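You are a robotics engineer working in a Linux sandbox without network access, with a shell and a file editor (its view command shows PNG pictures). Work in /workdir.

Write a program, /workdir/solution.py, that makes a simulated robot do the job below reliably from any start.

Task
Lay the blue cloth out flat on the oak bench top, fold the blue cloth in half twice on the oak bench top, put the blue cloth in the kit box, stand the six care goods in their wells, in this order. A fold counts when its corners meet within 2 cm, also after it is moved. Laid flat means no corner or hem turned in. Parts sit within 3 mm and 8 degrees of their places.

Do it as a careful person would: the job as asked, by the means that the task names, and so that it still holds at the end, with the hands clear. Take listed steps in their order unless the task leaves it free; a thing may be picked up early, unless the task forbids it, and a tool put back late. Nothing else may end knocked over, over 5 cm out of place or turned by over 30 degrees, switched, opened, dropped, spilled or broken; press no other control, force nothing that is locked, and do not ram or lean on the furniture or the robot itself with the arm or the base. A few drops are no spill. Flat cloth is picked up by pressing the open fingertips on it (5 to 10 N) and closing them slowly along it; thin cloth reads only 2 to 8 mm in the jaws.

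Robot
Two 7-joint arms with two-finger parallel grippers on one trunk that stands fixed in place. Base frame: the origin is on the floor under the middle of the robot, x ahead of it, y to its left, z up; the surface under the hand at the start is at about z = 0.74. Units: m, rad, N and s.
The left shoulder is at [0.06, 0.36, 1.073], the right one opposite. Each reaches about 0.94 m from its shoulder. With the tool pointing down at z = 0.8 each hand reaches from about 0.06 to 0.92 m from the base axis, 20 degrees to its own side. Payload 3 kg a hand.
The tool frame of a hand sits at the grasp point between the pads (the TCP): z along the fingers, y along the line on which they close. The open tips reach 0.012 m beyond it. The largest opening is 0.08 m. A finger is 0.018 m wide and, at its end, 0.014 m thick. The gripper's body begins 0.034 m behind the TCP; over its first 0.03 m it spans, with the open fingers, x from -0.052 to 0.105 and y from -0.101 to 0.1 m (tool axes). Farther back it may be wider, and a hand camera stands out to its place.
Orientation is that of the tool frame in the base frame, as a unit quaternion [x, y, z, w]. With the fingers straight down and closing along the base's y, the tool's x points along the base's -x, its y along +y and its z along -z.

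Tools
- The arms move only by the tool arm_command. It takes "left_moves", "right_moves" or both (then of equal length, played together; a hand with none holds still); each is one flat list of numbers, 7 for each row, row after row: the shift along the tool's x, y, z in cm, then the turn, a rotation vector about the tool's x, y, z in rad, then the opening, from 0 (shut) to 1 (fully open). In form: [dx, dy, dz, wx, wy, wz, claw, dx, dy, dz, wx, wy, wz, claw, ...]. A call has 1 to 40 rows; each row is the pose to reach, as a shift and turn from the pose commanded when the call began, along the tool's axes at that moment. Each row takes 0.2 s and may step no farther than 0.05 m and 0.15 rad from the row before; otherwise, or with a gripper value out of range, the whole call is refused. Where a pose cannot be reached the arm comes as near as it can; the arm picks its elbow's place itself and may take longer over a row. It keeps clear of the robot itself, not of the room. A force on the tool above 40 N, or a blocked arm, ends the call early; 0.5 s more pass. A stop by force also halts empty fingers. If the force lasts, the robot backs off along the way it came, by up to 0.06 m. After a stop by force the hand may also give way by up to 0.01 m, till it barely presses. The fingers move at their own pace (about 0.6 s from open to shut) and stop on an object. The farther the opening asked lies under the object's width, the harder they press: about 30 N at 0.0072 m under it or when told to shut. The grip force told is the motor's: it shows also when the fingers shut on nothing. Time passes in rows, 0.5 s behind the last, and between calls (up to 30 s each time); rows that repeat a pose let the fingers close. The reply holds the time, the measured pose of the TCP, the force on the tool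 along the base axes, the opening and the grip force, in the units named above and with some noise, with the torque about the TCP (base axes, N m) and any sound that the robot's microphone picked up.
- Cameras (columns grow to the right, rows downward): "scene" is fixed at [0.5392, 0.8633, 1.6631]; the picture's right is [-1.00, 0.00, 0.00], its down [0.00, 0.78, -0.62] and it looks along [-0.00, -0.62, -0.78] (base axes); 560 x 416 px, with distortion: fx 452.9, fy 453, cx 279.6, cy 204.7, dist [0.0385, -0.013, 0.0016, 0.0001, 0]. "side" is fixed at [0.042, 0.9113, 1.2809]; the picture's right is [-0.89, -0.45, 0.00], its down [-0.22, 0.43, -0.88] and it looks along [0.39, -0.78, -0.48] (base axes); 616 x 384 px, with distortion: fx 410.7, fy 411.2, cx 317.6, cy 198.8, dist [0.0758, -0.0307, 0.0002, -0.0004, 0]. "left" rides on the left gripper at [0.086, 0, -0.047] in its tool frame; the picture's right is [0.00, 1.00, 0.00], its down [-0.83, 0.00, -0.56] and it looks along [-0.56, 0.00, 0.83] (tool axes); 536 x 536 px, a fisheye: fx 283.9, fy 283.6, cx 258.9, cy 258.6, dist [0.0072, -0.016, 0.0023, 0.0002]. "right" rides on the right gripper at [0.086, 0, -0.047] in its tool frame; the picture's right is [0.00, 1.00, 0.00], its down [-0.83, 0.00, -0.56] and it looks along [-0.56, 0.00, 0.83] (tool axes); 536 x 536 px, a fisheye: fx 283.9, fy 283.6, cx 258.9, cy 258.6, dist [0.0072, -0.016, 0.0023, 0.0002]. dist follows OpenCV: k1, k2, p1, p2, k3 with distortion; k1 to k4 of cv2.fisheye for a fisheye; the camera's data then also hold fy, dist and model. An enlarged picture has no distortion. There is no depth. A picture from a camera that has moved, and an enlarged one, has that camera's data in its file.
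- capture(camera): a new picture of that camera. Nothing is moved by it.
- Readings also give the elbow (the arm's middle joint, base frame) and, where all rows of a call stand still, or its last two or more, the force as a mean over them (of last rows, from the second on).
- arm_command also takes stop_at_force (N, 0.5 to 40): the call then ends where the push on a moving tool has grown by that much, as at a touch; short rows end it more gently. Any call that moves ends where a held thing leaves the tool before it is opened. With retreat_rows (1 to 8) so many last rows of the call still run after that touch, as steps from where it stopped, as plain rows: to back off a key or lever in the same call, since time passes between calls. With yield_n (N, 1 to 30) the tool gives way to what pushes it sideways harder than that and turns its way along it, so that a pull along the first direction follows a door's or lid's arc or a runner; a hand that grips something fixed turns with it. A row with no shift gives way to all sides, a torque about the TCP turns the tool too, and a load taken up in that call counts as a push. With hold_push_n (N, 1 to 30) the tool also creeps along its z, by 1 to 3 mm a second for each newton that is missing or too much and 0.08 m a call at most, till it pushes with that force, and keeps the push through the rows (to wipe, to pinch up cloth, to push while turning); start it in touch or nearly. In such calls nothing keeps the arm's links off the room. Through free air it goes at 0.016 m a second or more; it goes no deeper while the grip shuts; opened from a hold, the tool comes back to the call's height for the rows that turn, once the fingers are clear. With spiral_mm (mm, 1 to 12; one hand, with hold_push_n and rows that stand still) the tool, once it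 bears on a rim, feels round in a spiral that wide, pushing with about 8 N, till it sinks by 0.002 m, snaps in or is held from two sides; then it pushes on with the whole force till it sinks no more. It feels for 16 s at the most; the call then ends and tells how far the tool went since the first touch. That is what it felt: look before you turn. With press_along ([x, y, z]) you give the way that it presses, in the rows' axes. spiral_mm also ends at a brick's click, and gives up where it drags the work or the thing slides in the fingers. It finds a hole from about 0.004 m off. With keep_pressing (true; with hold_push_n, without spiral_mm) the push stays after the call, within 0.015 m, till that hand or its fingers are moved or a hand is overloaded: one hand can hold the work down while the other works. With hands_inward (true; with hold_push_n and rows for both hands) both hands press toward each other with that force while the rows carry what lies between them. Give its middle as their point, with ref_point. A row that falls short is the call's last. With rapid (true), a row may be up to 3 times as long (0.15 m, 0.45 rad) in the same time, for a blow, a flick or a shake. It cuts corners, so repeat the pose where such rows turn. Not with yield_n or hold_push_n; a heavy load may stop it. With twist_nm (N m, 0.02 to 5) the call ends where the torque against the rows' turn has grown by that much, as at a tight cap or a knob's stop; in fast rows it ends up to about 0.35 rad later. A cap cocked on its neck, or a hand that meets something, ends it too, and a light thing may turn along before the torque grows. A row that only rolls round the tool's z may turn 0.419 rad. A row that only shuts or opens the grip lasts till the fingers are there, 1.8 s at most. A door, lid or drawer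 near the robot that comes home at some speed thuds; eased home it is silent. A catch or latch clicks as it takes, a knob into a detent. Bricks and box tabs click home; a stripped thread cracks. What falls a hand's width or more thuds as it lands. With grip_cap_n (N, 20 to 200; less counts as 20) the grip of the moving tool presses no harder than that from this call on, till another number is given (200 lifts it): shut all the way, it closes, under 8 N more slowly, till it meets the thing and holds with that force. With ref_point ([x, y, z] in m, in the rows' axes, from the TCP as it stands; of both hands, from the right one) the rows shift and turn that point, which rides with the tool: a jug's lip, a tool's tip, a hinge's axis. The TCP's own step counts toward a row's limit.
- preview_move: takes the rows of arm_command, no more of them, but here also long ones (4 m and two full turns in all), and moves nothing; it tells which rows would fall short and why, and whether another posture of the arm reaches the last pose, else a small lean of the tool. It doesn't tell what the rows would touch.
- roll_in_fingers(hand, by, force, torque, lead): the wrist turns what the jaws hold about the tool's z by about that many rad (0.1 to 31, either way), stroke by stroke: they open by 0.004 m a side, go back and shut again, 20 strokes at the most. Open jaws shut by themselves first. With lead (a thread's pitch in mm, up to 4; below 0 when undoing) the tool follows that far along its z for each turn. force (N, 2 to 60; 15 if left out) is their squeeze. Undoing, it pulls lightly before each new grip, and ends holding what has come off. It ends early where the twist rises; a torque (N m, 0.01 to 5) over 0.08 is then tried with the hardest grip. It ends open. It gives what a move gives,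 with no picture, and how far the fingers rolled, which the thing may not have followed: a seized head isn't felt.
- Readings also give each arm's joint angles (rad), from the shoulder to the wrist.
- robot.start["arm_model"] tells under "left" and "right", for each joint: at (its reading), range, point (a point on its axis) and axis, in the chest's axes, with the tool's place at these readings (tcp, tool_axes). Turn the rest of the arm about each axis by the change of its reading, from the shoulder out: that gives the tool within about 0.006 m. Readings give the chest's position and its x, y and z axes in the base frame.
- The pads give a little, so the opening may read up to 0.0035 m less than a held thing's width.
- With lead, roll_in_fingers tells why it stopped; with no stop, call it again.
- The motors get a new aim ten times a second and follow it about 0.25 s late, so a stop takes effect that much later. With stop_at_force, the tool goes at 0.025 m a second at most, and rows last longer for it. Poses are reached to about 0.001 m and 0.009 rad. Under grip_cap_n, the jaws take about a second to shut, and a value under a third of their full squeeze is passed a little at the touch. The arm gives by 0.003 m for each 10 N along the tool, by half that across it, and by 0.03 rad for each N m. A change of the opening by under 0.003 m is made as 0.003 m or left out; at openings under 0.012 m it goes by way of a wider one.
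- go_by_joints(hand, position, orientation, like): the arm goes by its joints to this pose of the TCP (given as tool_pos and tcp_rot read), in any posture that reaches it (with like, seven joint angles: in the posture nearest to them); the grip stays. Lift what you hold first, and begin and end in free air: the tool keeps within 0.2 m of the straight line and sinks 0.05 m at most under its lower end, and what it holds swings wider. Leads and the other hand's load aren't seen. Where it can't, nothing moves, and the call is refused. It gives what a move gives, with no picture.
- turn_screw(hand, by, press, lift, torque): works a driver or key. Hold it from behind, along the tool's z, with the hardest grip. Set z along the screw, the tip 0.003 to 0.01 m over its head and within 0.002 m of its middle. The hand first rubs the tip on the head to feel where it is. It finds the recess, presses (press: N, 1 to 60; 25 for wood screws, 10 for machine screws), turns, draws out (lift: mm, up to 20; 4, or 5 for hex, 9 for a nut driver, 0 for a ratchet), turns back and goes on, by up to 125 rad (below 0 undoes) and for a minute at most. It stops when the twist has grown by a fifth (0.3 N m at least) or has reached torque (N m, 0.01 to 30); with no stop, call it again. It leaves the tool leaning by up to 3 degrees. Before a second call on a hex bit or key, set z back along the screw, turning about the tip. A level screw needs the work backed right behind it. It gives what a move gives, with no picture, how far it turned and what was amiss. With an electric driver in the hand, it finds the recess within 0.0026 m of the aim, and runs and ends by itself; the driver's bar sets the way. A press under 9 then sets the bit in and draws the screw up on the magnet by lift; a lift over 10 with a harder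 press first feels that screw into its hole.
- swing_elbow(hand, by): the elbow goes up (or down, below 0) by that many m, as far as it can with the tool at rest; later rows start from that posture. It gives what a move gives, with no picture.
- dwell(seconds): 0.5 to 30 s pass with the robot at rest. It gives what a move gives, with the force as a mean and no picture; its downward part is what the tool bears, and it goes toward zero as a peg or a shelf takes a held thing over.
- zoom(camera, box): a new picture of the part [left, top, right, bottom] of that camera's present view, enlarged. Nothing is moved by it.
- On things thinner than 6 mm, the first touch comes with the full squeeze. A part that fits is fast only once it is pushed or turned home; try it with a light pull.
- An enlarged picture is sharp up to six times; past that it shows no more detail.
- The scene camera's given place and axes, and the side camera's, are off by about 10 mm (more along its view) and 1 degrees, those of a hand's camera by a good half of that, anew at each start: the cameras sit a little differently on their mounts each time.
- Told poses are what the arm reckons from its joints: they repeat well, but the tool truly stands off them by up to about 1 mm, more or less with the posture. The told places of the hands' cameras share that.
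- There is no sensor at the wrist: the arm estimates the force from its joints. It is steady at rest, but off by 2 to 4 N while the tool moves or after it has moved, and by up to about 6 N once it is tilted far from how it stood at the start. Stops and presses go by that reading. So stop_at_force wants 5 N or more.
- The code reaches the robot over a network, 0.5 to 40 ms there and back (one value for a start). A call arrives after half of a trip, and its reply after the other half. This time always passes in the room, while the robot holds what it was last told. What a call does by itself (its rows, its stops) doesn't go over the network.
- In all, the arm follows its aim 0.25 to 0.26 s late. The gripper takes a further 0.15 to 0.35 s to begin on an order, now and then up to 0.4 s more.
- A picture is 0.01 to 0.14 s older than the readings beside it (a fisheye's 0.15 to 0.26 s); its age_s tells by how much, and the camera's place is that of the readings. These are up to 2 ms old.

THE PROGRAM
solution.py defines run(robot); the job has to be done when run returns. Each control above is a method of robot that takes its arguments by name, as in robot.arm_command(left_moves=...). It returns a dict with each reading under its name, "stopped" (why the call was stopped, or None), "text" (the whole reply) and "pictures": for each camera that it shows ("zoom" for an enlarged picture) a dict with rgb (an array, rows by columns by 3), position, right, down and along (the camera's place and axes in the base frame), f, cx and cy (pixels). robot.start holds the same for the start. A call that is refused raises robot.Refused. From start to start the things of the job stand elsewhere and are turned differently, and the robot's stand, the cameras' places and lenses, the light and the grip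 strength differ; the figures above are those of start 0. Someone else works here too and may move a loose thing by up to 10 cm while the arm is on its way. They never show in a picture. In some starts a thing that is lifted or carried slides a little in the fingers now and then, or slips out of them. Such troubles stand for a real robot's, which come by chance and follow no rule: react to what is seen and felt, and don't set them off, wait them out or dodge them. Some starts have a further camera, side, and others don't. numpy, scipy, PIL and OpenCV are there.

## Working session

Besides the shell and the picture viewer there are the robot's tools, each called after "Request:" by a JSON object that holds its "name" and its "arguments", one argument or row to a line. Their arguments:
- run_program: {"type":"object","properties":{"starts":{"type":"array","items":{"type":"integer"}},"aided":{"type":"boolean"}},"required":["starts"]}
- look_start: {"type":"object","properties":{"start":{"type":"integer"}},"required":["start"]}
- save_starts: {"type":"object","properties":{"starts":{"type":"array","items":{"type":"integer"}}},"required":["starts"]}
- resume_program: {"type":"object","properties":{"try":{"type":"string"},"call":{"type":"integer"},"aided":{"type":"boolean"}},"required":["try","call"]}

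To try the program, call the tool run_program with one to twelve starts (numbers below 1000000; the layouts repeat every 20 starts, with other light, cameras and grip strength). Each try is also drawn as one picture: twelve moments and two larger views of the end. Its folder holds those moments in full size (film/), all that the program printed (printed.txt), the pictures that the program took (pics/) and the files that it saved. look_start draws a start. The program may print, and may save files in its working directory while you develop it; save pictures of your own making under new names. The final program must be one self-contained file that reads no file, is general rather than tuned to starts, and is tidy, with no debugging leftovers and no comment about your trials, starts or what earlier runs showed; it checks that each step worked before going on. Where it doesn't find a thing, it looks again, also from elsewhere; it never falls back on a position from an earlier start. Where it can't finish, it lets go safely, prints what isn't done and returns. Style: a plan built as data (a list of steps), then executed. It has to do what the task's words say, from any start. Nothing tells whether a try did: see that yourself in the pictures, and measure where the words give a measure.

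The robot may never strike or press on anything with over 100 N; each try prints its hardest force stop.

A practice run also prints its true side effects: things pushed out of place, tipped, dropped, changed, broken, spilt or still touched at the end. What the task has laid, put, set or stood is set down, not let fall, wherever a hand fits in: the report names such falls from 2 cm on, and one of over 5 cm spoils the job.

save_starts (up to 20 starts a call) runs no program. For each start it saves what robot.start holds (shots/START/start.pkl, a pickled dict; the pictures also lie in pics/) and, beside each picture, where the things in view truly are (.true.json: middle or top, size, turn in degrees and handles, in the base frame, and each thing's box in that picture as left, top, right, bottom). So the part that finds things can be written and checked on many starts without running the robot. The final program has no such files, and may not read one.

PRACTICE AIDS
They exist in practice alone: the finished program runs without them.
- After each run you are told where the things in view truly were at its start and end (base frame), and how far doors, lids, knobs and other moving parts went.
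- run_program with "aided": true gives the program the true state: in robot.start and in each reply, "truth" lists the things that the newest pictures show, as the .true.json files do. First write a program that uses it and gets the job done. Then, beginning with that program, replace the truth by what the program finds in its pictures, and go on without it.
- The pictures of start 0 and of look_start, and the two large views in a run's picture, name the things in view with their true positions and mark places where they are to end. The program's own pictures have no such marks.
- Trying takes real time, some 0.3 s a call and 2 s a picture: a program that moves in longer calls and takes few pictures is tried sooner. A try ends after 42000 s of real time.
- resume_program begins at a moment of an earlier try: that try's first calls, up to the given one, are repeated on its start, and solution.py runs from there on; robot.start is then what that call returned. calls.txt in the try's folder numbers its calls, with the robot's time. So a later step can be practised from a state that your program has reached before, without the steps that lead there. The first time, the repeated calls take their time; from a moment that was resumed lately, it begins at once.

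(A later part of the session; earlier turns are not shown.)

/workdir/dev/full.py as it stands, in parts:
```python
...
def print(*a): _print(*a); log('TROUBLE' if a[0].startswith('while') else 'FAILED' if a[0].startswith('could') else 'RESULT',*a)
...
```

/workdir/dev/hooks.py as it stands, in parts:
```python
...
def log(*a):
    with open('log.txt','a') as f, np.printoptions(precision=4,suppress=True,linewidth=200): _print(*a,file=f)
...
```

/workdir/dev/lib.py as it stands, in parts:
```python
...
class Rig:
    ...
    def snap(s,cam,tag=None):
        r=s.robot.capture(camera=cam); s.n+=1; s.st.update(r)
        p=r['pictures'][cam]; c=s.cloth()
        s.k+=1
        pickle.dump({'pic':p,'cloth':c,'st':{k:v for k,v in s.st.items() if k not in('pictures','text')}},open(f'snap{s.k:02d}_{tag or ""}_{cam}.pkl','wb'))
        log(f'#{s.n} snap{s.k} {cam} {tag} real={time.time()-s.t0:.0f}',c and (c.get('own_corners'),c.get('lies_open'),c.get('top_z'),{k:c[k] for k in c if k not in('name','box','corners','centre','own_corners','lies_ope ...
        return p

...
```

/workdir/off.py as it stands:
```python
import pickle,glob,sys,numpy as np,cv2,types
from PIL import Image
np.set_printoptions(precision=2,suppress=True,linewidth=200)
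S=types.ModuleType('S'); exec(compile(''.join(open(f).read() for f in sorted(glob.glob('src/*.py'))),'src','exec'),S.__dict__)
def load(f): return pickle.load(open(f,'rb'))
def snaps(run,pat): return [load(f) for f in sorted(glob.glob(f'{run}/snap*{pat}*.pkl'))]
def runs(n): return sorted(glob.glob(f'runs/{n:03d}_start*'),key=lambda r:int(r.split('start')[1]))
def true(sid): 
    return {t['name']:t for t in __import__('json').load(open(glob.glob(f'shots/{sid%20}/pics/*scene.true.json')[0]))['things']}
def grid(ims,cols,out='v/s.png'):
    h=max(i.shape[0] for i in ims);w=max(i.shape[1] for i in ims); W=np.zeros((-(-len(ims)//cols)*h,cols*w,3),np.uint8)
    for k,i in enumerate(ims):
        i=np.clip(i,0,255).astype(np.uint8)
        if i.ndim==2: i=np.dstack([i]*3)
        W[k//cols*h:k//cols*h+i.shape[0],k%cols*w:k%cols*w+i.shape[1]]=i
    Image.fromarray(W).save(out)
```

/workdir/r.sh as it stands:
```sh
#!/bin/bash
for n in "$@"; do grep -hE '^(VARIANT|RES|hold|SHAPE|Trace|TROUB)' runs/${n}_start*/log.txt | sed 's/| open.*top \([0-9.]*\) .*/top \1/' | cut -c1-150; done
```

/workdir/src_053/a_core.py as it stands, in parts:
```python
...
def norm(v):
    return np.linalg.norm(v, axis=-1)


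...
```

```bash
cd /workdir && cat > t48.py <<'E'
from off import *
import re
rows=[]
for R in (37,38,39,51,53,60):
  for run in runs(R):
    try: L=open(run+'/log.txt').read().split('\n')
    except: continue
    c=None; cur=None; prev=None; pose={}; n=0
    for l in L:
        m=re.match(r'#\d+ snap(\d+) \w+ \S+ \((\[\[.*?\]\]), (\S+),',l)
        if m:
            n=int(m.group(1)); c=np.array(eval(m.group(2))); sh=float(m.group(3))
            if cur:
                cur['after']=sh; cur['c1']=c; prev=cur
                if not cur.get('bad') and 'width' in cur: rows.append(cur)
                cur=None
        if l.startswith(('TOW','STEP')): prev=None
        if l.startswith('LAY ') and c is not None:
            P=[np.array(list(map(float,x.split(',')))) for x in re.findall(r'array\(\[(.*?)\]\)',l)]
            if len(P)<2: continue
            cur=dict(run=run,n=n,before=sh,P=P,c0=c,over=l.split()[1]=='True',pw=prev.get('width',0) if prev else 0,pb=prev['before'] if prev else 0)
            cur['reuse']=sum(any(S.norm(p[:2]-q)<.08 for q in prev['end']) for p in P) if prev and 'end' in prev else -1
        if cur and l.startswith('TROUBLE'): cur['bad']=1
        if cur and l.startswith('#') and ' L=' in l and ' R=' in l:
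            xy=[np.array(eval(p))[:2] for p in re.findall(r' [LR]=(\[.*?\])',l)]
            if 'stop_at_force' in l: cur['width']=S.norm(xy[0]-xy[1])
            if 'width' in cur and 'hold_push' in l: cur['end']=xy
pickle.dump(rows,open('v/layrows.pkl','wb')); print(len(rows))
def show(name,rs):
    if len(rs)>2: a=np.array([r['after'] for r in rs]); b=np.array([r['before'] for r in rs]); print(f'{name:34s} n={len(rs):3d} before {b.mean():.2f} after {a.mean():.2f}  gain>.1: {np.mean(a-b>.1):.2f} loss>.05: {np.mean(a-b<-.05):.2f} >.85: {np.mean(a>.85):.2f}')
rows=[r for r in rows if not r['over']]
for lo,hi in((0,.33),(.33,.45),(.45,.56),(.56,.72),(.72,.83),(.83,1.1)):
    for reuse in(-1,0,1,2):
        rs=[r for r in rows if lo<=r['before']<hi and r['reuse']==reuse]; show(f'{lo}-{hi} reuse {reuse}',rs)
        if reuse==2:
            for a,b in((0,.2),(.2,.27),(.27,1)): show(f'      last width {a}-{b}',[r for r in rs if a<=r['pw']<b])
print()
for a,b in((0,.16),(.16,.2),(.2,.225),(.225,.25),(.25,.27),(.27,.3),(.3,.33),(.33,1)): show(f'width {a}-{b}',[r for r in rows if a<=r['width']<b and r['before']<.65])
E
python3 t48.py
```

```text
457
0-0.33 reuse -1                    n= 61 before 0.27 after 0.48  gain>.1: 0.72 loss>.05: 0.00 >.85: 0.00
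0-0.33 reuse 1                     n=  9 before 0.29 after 0.39  gain>.1: 0.67 loss>.05: 0.00 >.85: 0.00
0-0.33 reuse 2                     n=  9 before 0.28 after 0.32  gain>.1: 0.11 loss>.05: 0.00 >.85: 0.00
      last width 0-0.2             n=  3 before 0.27 after 0.34  gain>.1: 0.33 loss>.05: 0.00 >.85: 0.00
      last width 0.2-0.27          n=  6 before 0.29 after 0.31  gain>.1: 0.00 loss>.05: 0.00 >.85: 0.00
0.33-0.45 reuse -1                 n= 13 before 0.37 after 0.53  gain>.1: 0.54 loss>.05: 0.00 >.85: 0.00
0.33-0.45 reuse 1                  n= 32 before 0.39 after 0.59  gain>.1: 0.72 loss>.05: 0.00 >.85: 0.00
0.33-0.45 reuse 2                  n= 32 before 0.41 after 0.42  gain>.1: 0.06 loss>.05: 0.00 >.85: 0.00
      last width 0-0.2             n=  7 before 0.39 after 0.42  gain>.1: 0.14 loss>.05: 0.00 >.85: 0.00
      last width 0.2-0.27          n= 24 before 0.41 after 0.42  gain>.1: 0.04 loss>.05: 0.00 >.85: 0.00
0.45-0.56 reuse -1                 n=  9 before 0.49 after 0.57  gain>.1: 0.33 loss>.05: 0.11 >.85: 0.00
0.45-0.56 reuse 0                  n=  4 before 0.50 after 0.76  gain>.1: 0.75 loss>.05: 0.00 >.85: 0.50
0.45-0.56 reuse 1                  n= 18 before 0.49 after 0.61  gain>.1: 0.61 loss>.05: 0.22 >.85: 0.06
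0.45-0.56 reuse 2                  n= 16 before 0.49 after 0.57  gain>.1: 0.19 loss>.05: 0.00 >.85: 0.06
      last width 0.2-0.27          n= 15 before 0.49 after 0.56  gain>.1: 0.13 loss>.05: 0.00 >.85: 0.07
0.56-0.72 reuse -1                 n= 12 before 0.66 after 0.73  gain>.1: 0.50 loss>.05: 0.08 >.85: 0.42
0.56-0.72 reuse 0                  n= 16 before 0.66 after 0.79  gain>.1: 0.62 loss>.05: 0.06 >.85: 0.25
0.56-0.72 reuse 1                  n= 14 before 0.62 after 0.63  gain>.1: 0.43 loss>.05: 0.43 >.85: 0.21
0.56-0.72 reuse 2                  n= 47 before 0.66 after 0.68  gain>.1: 0.13 loss>.05: 0.09 >.85: 0.02
      last width 0-0.2             n=  5 before 0.65 after 0.73  gain>.1: 0.60 loss>.05: 0.20 >.85: 0.00
      last width 0.2-0.27          n= 36 before 0.67 after 0.68  gain>.1: 0.08 loss>.05: 0.08 >.85: 0.03
      last width 0.27-1            n=  6 before 0.62 after 0.62  gain>.1: 0.00 loss>.05: 0.00 >.85: 0.00
0.72-0.83 reuse -1                 n= 12 before 0.76 after 0.86  gain>.1: 0.42 loss>.05: 0.00 >.85: 0.58
0.72-0.83 reuse 0                  n= 28 before 0.77 after 0.85  gain>.1: 0.43 loss>.05: 0.07 >.85: 0.43
0.72-0.83 reuse 1                  n=  6 before 0.77 after 0.82  gain>.1: 0.50 loss>.05: 0.17 >.85: 0.67
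0.72-0.83 reuse 2                  n= 45 before 0.77 after 0.77  gain>.1: 0.02 loss>.05: 0.24 >.85: 0.13
      last width 0.2-0.27          n= 43 before 0.78 after 0.77  gain>.1: 0.02 loss>.05: 0.26 >.85: 0.14
0.83-1.1 reuse 0                   n= 27 before 0.87 after 0.88  gain>.1: 0.04 loss>.05: 0.15 >.85: 0.67
0.83-1.1 reuse 1                   n=  9 before 0.87 after 0.88  gain>.1: 0.00 loss>.05: 0.22 >.85: 0.89
0.83-1.1 reuse 2                   n= 25 before 0.88 after 0.87  gain>.1: 0.00 loss>.05: 0.20 >.85: 0.60
      last width 0.2-0.27          n= 24 before 0.87 after 0.87  gain>.1: 0.00 loss>.05: 0.17 >.85: 0.62

width 0-0.16                       n=  7 before 0.26 after 0.31  gain>.1: 0.14 loss>.05: 0.00 >.85: 0.00
width 0.16-0.2                     n= 44 before 0.37 after 0.51  gain>.1: 0.57 loss>.05: 0.00 >.85: 0.05
width 0.2-0.225                    n= 60 before 0.43 after 0.52  gain>.1: 0.35 loss>.05: 0.03 >.85: 0.00
width 0.225-0.25                   n= 46 before 0.40 after 0.62  gain>.1: 0.65 loss>.05: 0.00 >.85: 0.13
width 0.25-0.27                    n= 25 before 0.44 after 0.61  gain>.1: 0.48 loss>.05: 0.00 >.85: 0.04
width 0.27-0.3                     n= 26 before 0.43 after 0.53  gain>.1: 0.58 loss>.05: 0.08 >.85: 0.00
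width 0.3-0.33                     n= 19 before 0.39 after 0.43  gain>.1: 0.37 loss>.05: 0.21 >.85: 0.00
width 0.33-1                       n= 14 before 0.38 after 0.43  gain>.1: 0.29 loss>.05: 0.21 >.85: 0.00
```

```bash
cd /workdir && for s in 61 68 66 62 64; do echo == $s; grep -h '^SHAPE\|^SMOOTH\|^BRUSH\|^LAY' runs/060_start$s/log.txt | sed 's/\[array.*//; s/\[\[.*//; s/SHAPE //; s/area //; s/frame //' | awk '{a[NR]=$0} END{for(i=1;i<=NR;i++) if(a[i]~/^SMOOTH/ || a[i+1]~/^SMOOTH/ || a[i-1]~/^SMOOTH/) printf "%s%s", a[i], (a[i]~/^SMOOTH/||a[i+1]!~/^SMOOTH/)?"\n":" => "}'; done | cut -c1-170
```

```text
== 61
6 0.943 [282 291] miss 30 [277 276 249 273] [366 394] | open 0.93 top 0.758 [269 274 274 253 395 361]  => SMOOTH [2, 2, 0, 6] 
7 0.87 [279 290] miss 29 [268 276 242 267] [384 359] | open 0.87 top 0.758 [261 266 273 245 360 378]  => SMOOTH [3, -1, -5, 4] 
8 0.934 [289 290] miss 29 [280 282 258 272] [369 402] | open 0.93 top 0.758 [270 278 284 260 404 367]  => SMOOTH [-1, 6, 1, 6] 
9 0.886 [282 286] miss 23 [272 282 248 269] [386 370] | open 0.88 top 0.757 [267 270 278 250 373 380]  => SMOOTH [3, 3, -7, 5] 
10 0.946 [287 292] miss 24 [280 291 252 275] [374 402] | open 0.94 top 0.758 [272 279 283 263 403 372] 
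11 0.926 [283 289] miss 18 [268 280 282 269] [383 395] | open 0.91 top 0.758 [269 282 284 268 386 393]  => SMOOTH [8, 6, 3, -1] 
12 0.932 [289 292] miss 18 [280 283 267 272] [379 401] | open 0.92 top 0.754 [271 281 283 268 403 376]  => SMOOTH [-2, 5, 0, 7] 
13 0.996 [287 290] miss 7 [283 282 285 281] [396 404] | open 1.0 top 0.747 [282 284 285 280 398 400] 
17 0.932 [285 290] miss 28 [264 284 276 265] [373 397] | open 0.92 top 0.76 [261 261 281 278 398 365]  => SMOOTH [1, 9, 1, -4] 
18 0.999 [287 291] miss 6 [282 284 282 283] [405 396] | open 0.99 top 0.752 [281 280 283 283 399 399] 
== 68
6 0.966 [285 291] miss 17 [276 280 262 276] [376 398] | open 0.95 top 0.753 [271 269 265 262 394 360]  => SMOOTH [8, 4, 8, 1] 
7 0.95 [283 302] miss 21 [279 278 269 274] [396 383] | open 0.93 top 0.753 [276 269 264 269 379 383] 
9 0.94 [284 295] miss 17 [278 265 275 280] [394 382] | open 0.93 top 0.752 [277 271 263 267 379 383]  => SMOOTH [7, -2, 9, 0] 
10 0.977 [288 290] miss 13 [284 285 271 280] [387 405] | open 0.96 top 0.751 [278 277 273 275 402 378]  => SMOOTH [4, 2, 8, 1] 
11 0.991 [290 296] miss 12 [286 274 283 281] [397 398] | open 0.98 top 0.75 [280 278 273 273 397 385]  => SMOOTH [6, 0, 9, 1] 
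12 0.992 [289 291] miss 12 [285 276 284 281] [393 403] | open 0.97 top 0.751 [280 276 274 275 401 381] 
13 1.002 [289 294] miss 11 [286 285 279 271] [396 397] | open 0.98 top 0.751 [284 280 275 270 393 390]  => SMOOTH [4, 4, 1, 8] 
14 1.002 [290 291] miss 12 [284 283 289 270] [404 392] | open 0.98 top 0.75 [282 279 278 275 401 386]  => SMOOTH [5, 3, 0, 7] 
15 1.007 [289 294] miss 9 [286 285 281 279] [400 400] | open 0.99 top 0.749 [283 280 280 279 398 395] 
== 66
6 0.931 [279 288] miss 21 [271 270 262 264] [367 388] | open 0.92 top 0.757 [265 269 279 262 392 368]  => SMOOTH [2, 4, 2, -4] 
7 0.915 [278 301] miss 25 [271 273 274 274] [404 367] | open 0.91 top 0.75 [272 270 276 278 371 404]  => SMOOTH [4, 1, 6, 1] 
8 0.955 [284 293] miss 16 [279 283 281 275] [388 403] | open 0.95 top 0.751 [274 279 285 281 404 388] 
13 0.971 [283 293] miss 20 [278 271 278 283] [384 401] | open 0.95 top 0.751 [285 275 270 282 401 385]  => SMOOTH [0, 0, 0, 3] 
14 0.999 [286 291] miss 6 [279 280 285 283] [399 398] | open 1.0 top 0.748 [286 278 284 286 399 402] 
== 62
5 0.948 [284 287] miss 15 [272 270 274 275] [373 398] | open 0.95 top 0.751 [280 273 272 275 401 376]  => SMOOTH [2, -1, -1, -1] 
6 0.959 [283 295] miss 16 [277 278 281 277] [402 385] | open 0.96 top 0.747 [282 279 280 283 390 405]  => SMOOTH [5, 0, 6, 0] 
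7 0.986 [286 289] miss 8 [279 281 282 281] [393 402] | open 0.99 top 0.749 [286 282 283 286 406 398] 
22 0.966 [285 288] miss 24 [272 281 277 259] [379 391] | open 0.96 top 0.761 [270 273 269 262 391 368]  => SMOOTH [0, 2, 0, 7] 
23 0.915 [278 301] miss 34 [261 280 276 259] [393 368] | open 0.91 top 0.756 [271 273 261 259 369 383] 
== 64
9 0.958 [282 288] miss 24 [271 284 273 261] [378 391] | open 0.96 top 0.749 [285 277 262 261 397 370]  => SMOOTH [5, 5, -2, 1] 
10 0.932 [279 295] miss 17 [273 277 270 265] [392 375] | open 0.95 top 0.747 [278 275 266 264 381 384] 
12 0.876 [274 278] miss 15 [259 273 267 261] [374 377] | open 0.89 top 0.754 [275 271 263 248 382 365]  => SMOOTH [8, 5, 0, 4] 
13 0.921 [280 294] miss 23 [278 281 272 259] [373 398] | open 0.94 top 0.751 [283 276 262 265 403 364]  => SMOOTH [8, 8, -1, 3] 
14 0.95 [284 290] miss 13 [278 280 275 265] [393 384] | open 0.97 top 0.747 [281 280 267 268 389 385] 
17 0.864 [275 281] miss 21 [247 274 264 259] [363 375] | open 0.87 top 0.756 [277 270 262 239 382 358]  => SMOOTH [7, 2, 3, 5] 
18 0.884 [273 302] miss 28 [270 269 266 260] [392 361] | open 0.89 top 0.749 [273 270 262 259 366 386] 
```

```bash
cd /workdir && python3 t46.py 6 260 060/61:27-35 060/68:29-38 060/62:45-48 060/64:30-38
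```

```text
(no output)
```

View /workdir/v/s.png

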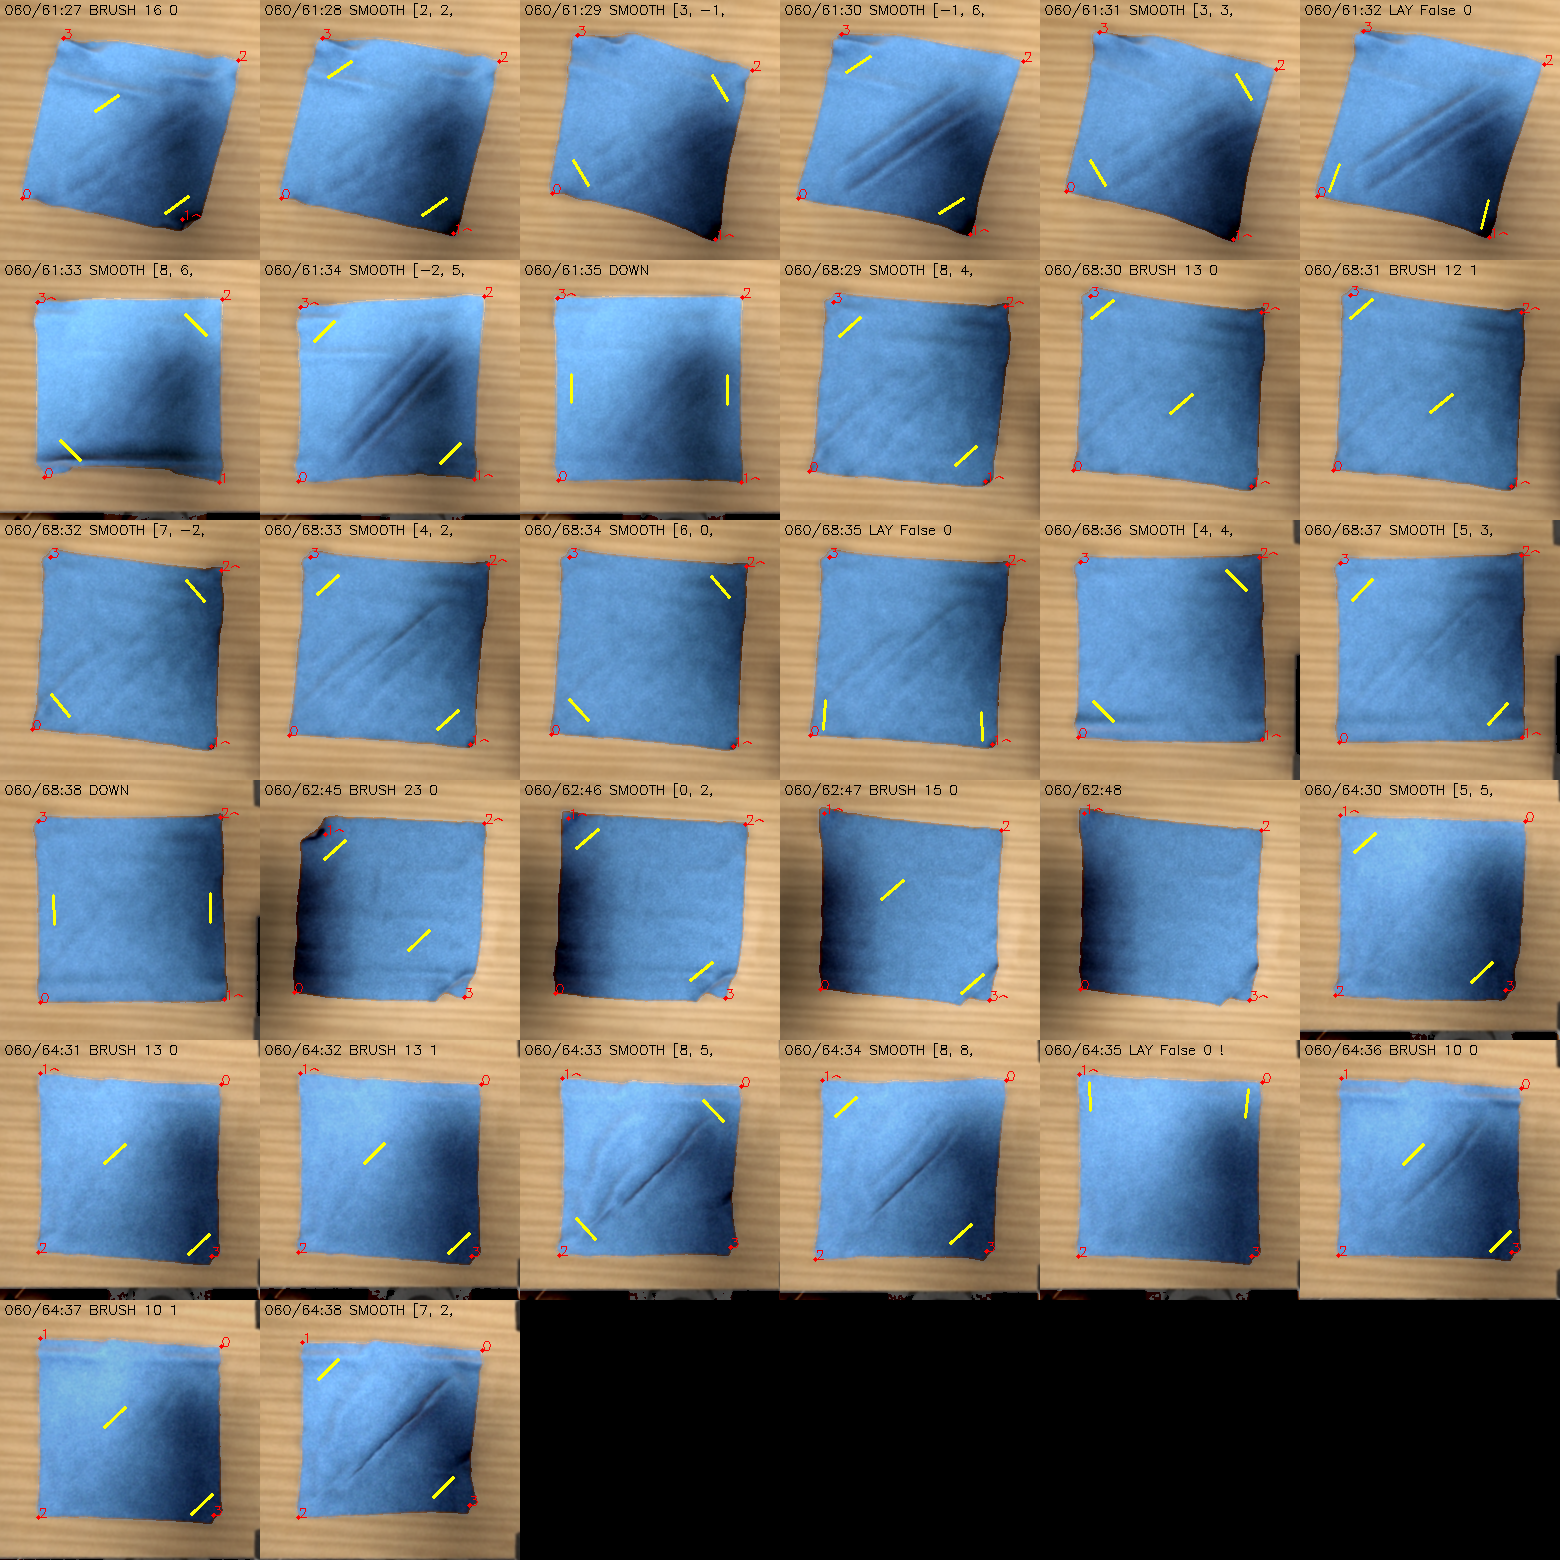

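```bash
cd /workdir && python3 - <<'E'
import glob,re
o=[]
for run in sorted(glob.glob('runs/053_start*')):
    n=0
    for l in open(run+'/log.txt'):
        m=re.match(r'#\d+ snap(\d+)',l)
        if m: n=int(m.group(1))
        if l.startswith('LAY True'): o.append(f"053/{run.split('start')[1]}:{n}-{n+1}")
print(' '.join(o)); open('v/args','w').write(' '.join(o[:15]))
E
python3 t46.py 6 260 $(cat v/args)
```

```text
Traceback (most recent call last):
  File "/workdir/t46.py", line 28, in <module>
    grid(ims,cols)
    ~~~~^^^^^^^^^^
  File "/workdir/off.py", line 11, in grid
    h=max(i.shape[0] for i in ims);w=max(i.shape[1] for i in ims); W=np.zeros((-(-len(ims)//cols)*h,cols*w,3),np.uint8)
ValueError: max() iterable argument is empty
```

View /workdir/v/s.png

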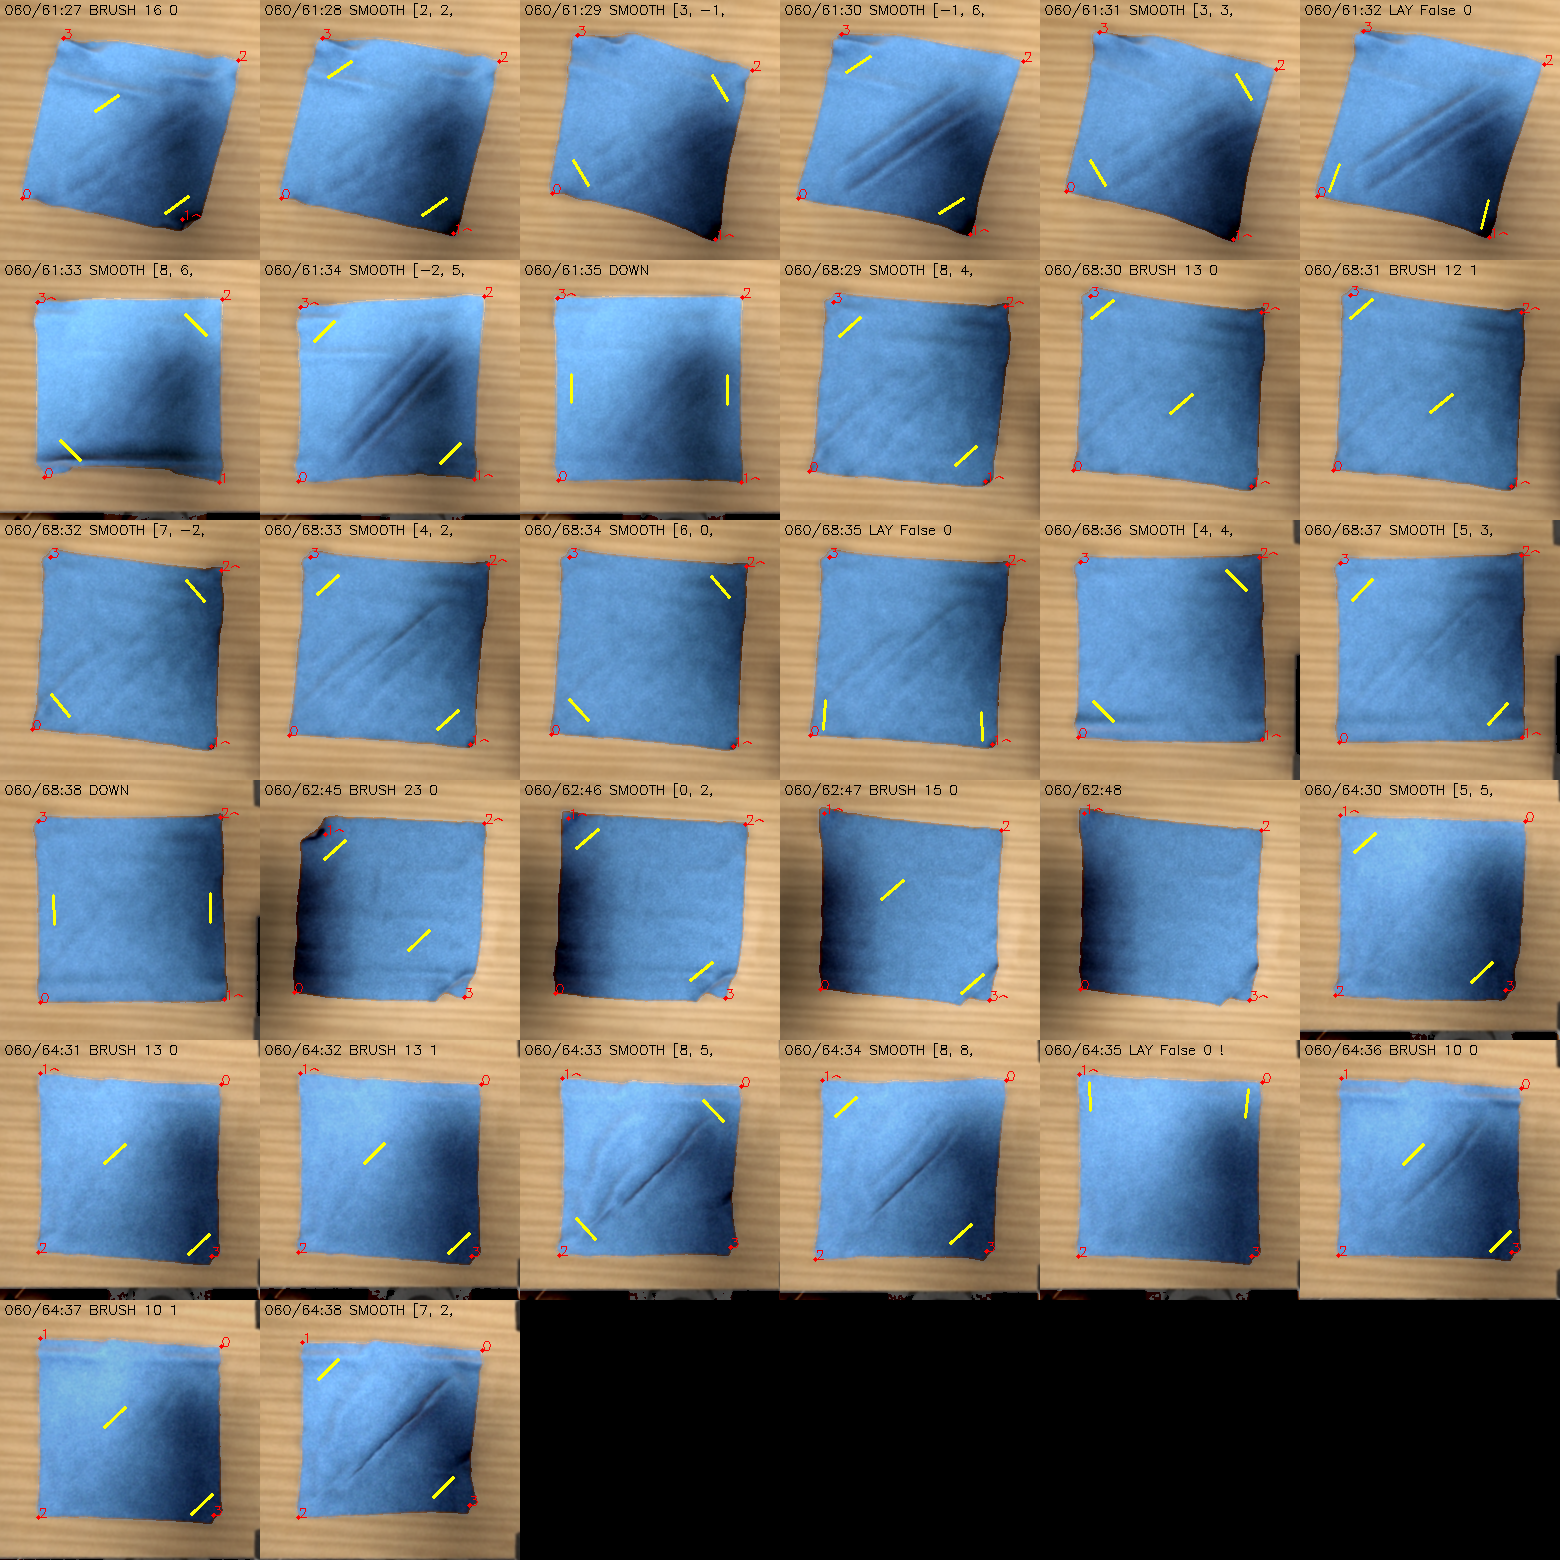

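```bash
cd /workdir && grep -c '^LAY True' runs/0*/log.txt 2>/dev/null | grep -v ':0' | tr '\n' ' '; grep -h '^LAY' runs/053_start63/log.txt | cut -c1-30 | sort | uniq -c | sort -rn | head -3;  python3 - <<'E'
import glob,re
o=[]
for run in sorted(glob.glob('runs/0[35]*_start*')):
    n=0
    try: f=open(run+'/log.txt')
    except: continue
    for l in f:
        m=re.match(r'#\d+ snap(\d+)',l)
        if m: n=int(m.group(1))
        if l.startswith('LAY True'): o.append(f"{run[5:8]}/{run.split('start')[1]}:{n}-{n+1}")
print(' '.join(o)); open('v/args','w').write(' '.join(o[:15]))
E
```

```text
runs/037_start21/log.txt:3 runs/037_start23/log.txt:1 runs/037_start24/log.txt:1 runs/039_start48/log.txt:2 runs/060_start62/log.txt:1 runs/060_start63/log.txt:2 runs/060_start64/log.txt:1       1 LAY False 7 [array([ 0.6958,  
      1 LAY False 6 [array([ 0.5673,  
      1 LAY False 5 [array([ 0.7203,  
037/21:31-32 037/21:34-35 037/21:61-62 037/23:66-67 037/24:31-32 039/48:59-60 039/48:70-71
```

```bash
cd /workdir && python3 t46.py 6 260 037/21:31-35 037/21:61-63 037/23:66-68 037/24:31-34 039/48:59-61 039/48:70-72 060/62:43-46
```

```text
(no output)
```

View /workdir/v/s.png

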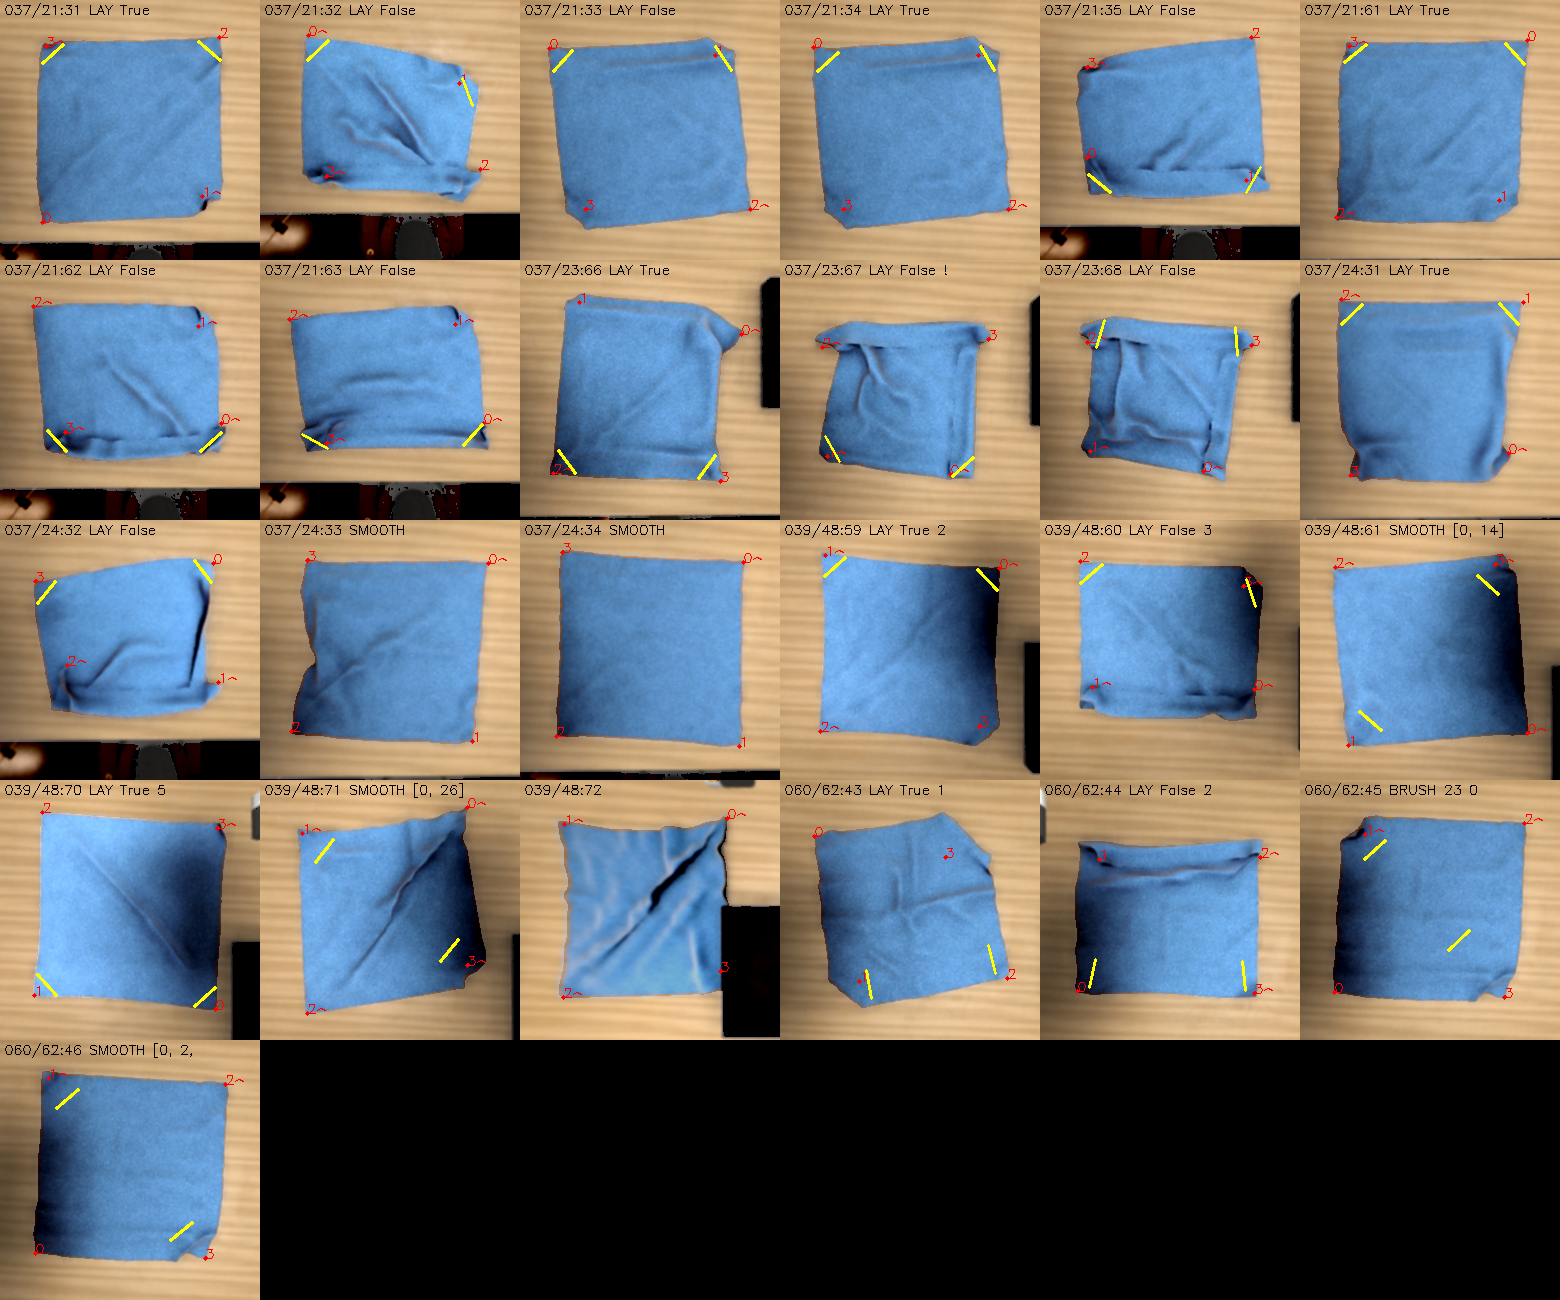

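```bash
cd /workdir && for r in runs/0{2[0-9],3[0-6],4[0-9]}_start*; do echo "$r $(grep -h VARIANT $r/log.txt | cut -c9-150) | $(grep -h 'gathered\|^hang' $r/log.txt | cut -c1-110 | tr '\n' ' ')"; done 2>/dev/null | cut -c6-330
```

```text
020_start2 one=1,gap=.08,force=18,off=.012,d=dict(deep=.02,gap=.034) | hang [[-4, 53, -131], [-1, 51, -131], [11, 58, -109], [-11, 57, -130]] 
021_start2 one=1,gap=.072,force=28,f=dict(stroke=.008) | hang [[0, 65, -129], [-7, 35, -149], [12, 53, -132], [-21, 60, -132]] 
022_start2 one=1,gap=.058,force=28 | hang [[6, 47, -144], [9, 51, -146], [44, 45, -124], [8, 65, -128]] 
023_start2 one=1,gap=.072,force=28,f=dict(roll=.7) | hang [[-26, 58, -130], [-11, 46, -138], [24, 52, -128], [-38, 56, -129]] 
024_start2  | 
025_start2 off=.045,gaps=(.014,.007,0.) | 
026_start2 off=.045,gaps=(.014,.005) | 
027_start2 off=0,gaps=(.03,.02,.012,0.) | 
028_start2 off=0,g0=.08,gaps=(.028,),up=.016 | 
029_start2 f=dict() | gathered {'right': 0.0029} hang 0.0029 [[9, 69, -140], [10, 70, -139], [27, 68, -130], [1, 78, -135]] 
030_start2 f=dict(up=.012) | gathered {'right': 0.0029} hang 0.0029 [[3, 71, -136], [4, 72, -134], [25, 69, -126], [-5, 80, -131]] 
031_start2 f=dict(gap=.07,narrow=.024,up=.013) | gathered {'right': 0.0025} hang 0.0025 [[7, 54, -141], [6, 53, -142], [42, 46, -127], [0, 70, -132]] 
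032_start13 base='011_start13',ops=[('iron',.05,.06,4),('iron',.045,.06,8)] | 
033_start0 base='011_start0',ops=[('drag',.02,.025,3),('iron',.07,.06,4)] | 
034_start13 base='011_start13',ops=[('stamp',.05,.016,6)] | 
035_start0 base='011_start0',ops=[('lay',dict(shake=.14))] | 
036_start0 base='011_start0',ops=[('lay',dict(flip=1)),('stamp',.06,.016,6)] | 
040_start36 iron=12 | 
041_start54 roll=0.7 | 
042_start54 off=0.03 | 
043_start54 deep=0.026 | 
044_start54 deep=0.066,gap=0.058 | 
045_start54 deep=0.05,gap=0.058,lean=0.05 | 
046_start54 deep=0.042,gap=0.05,lean=0.03,off=0.04 | 
047_start54 deep=0.042,gap=0.05,lean=0.03,narrow=0.018,up=0.008 | 
048_start54 reps=2 | 
049_start0  | 
```

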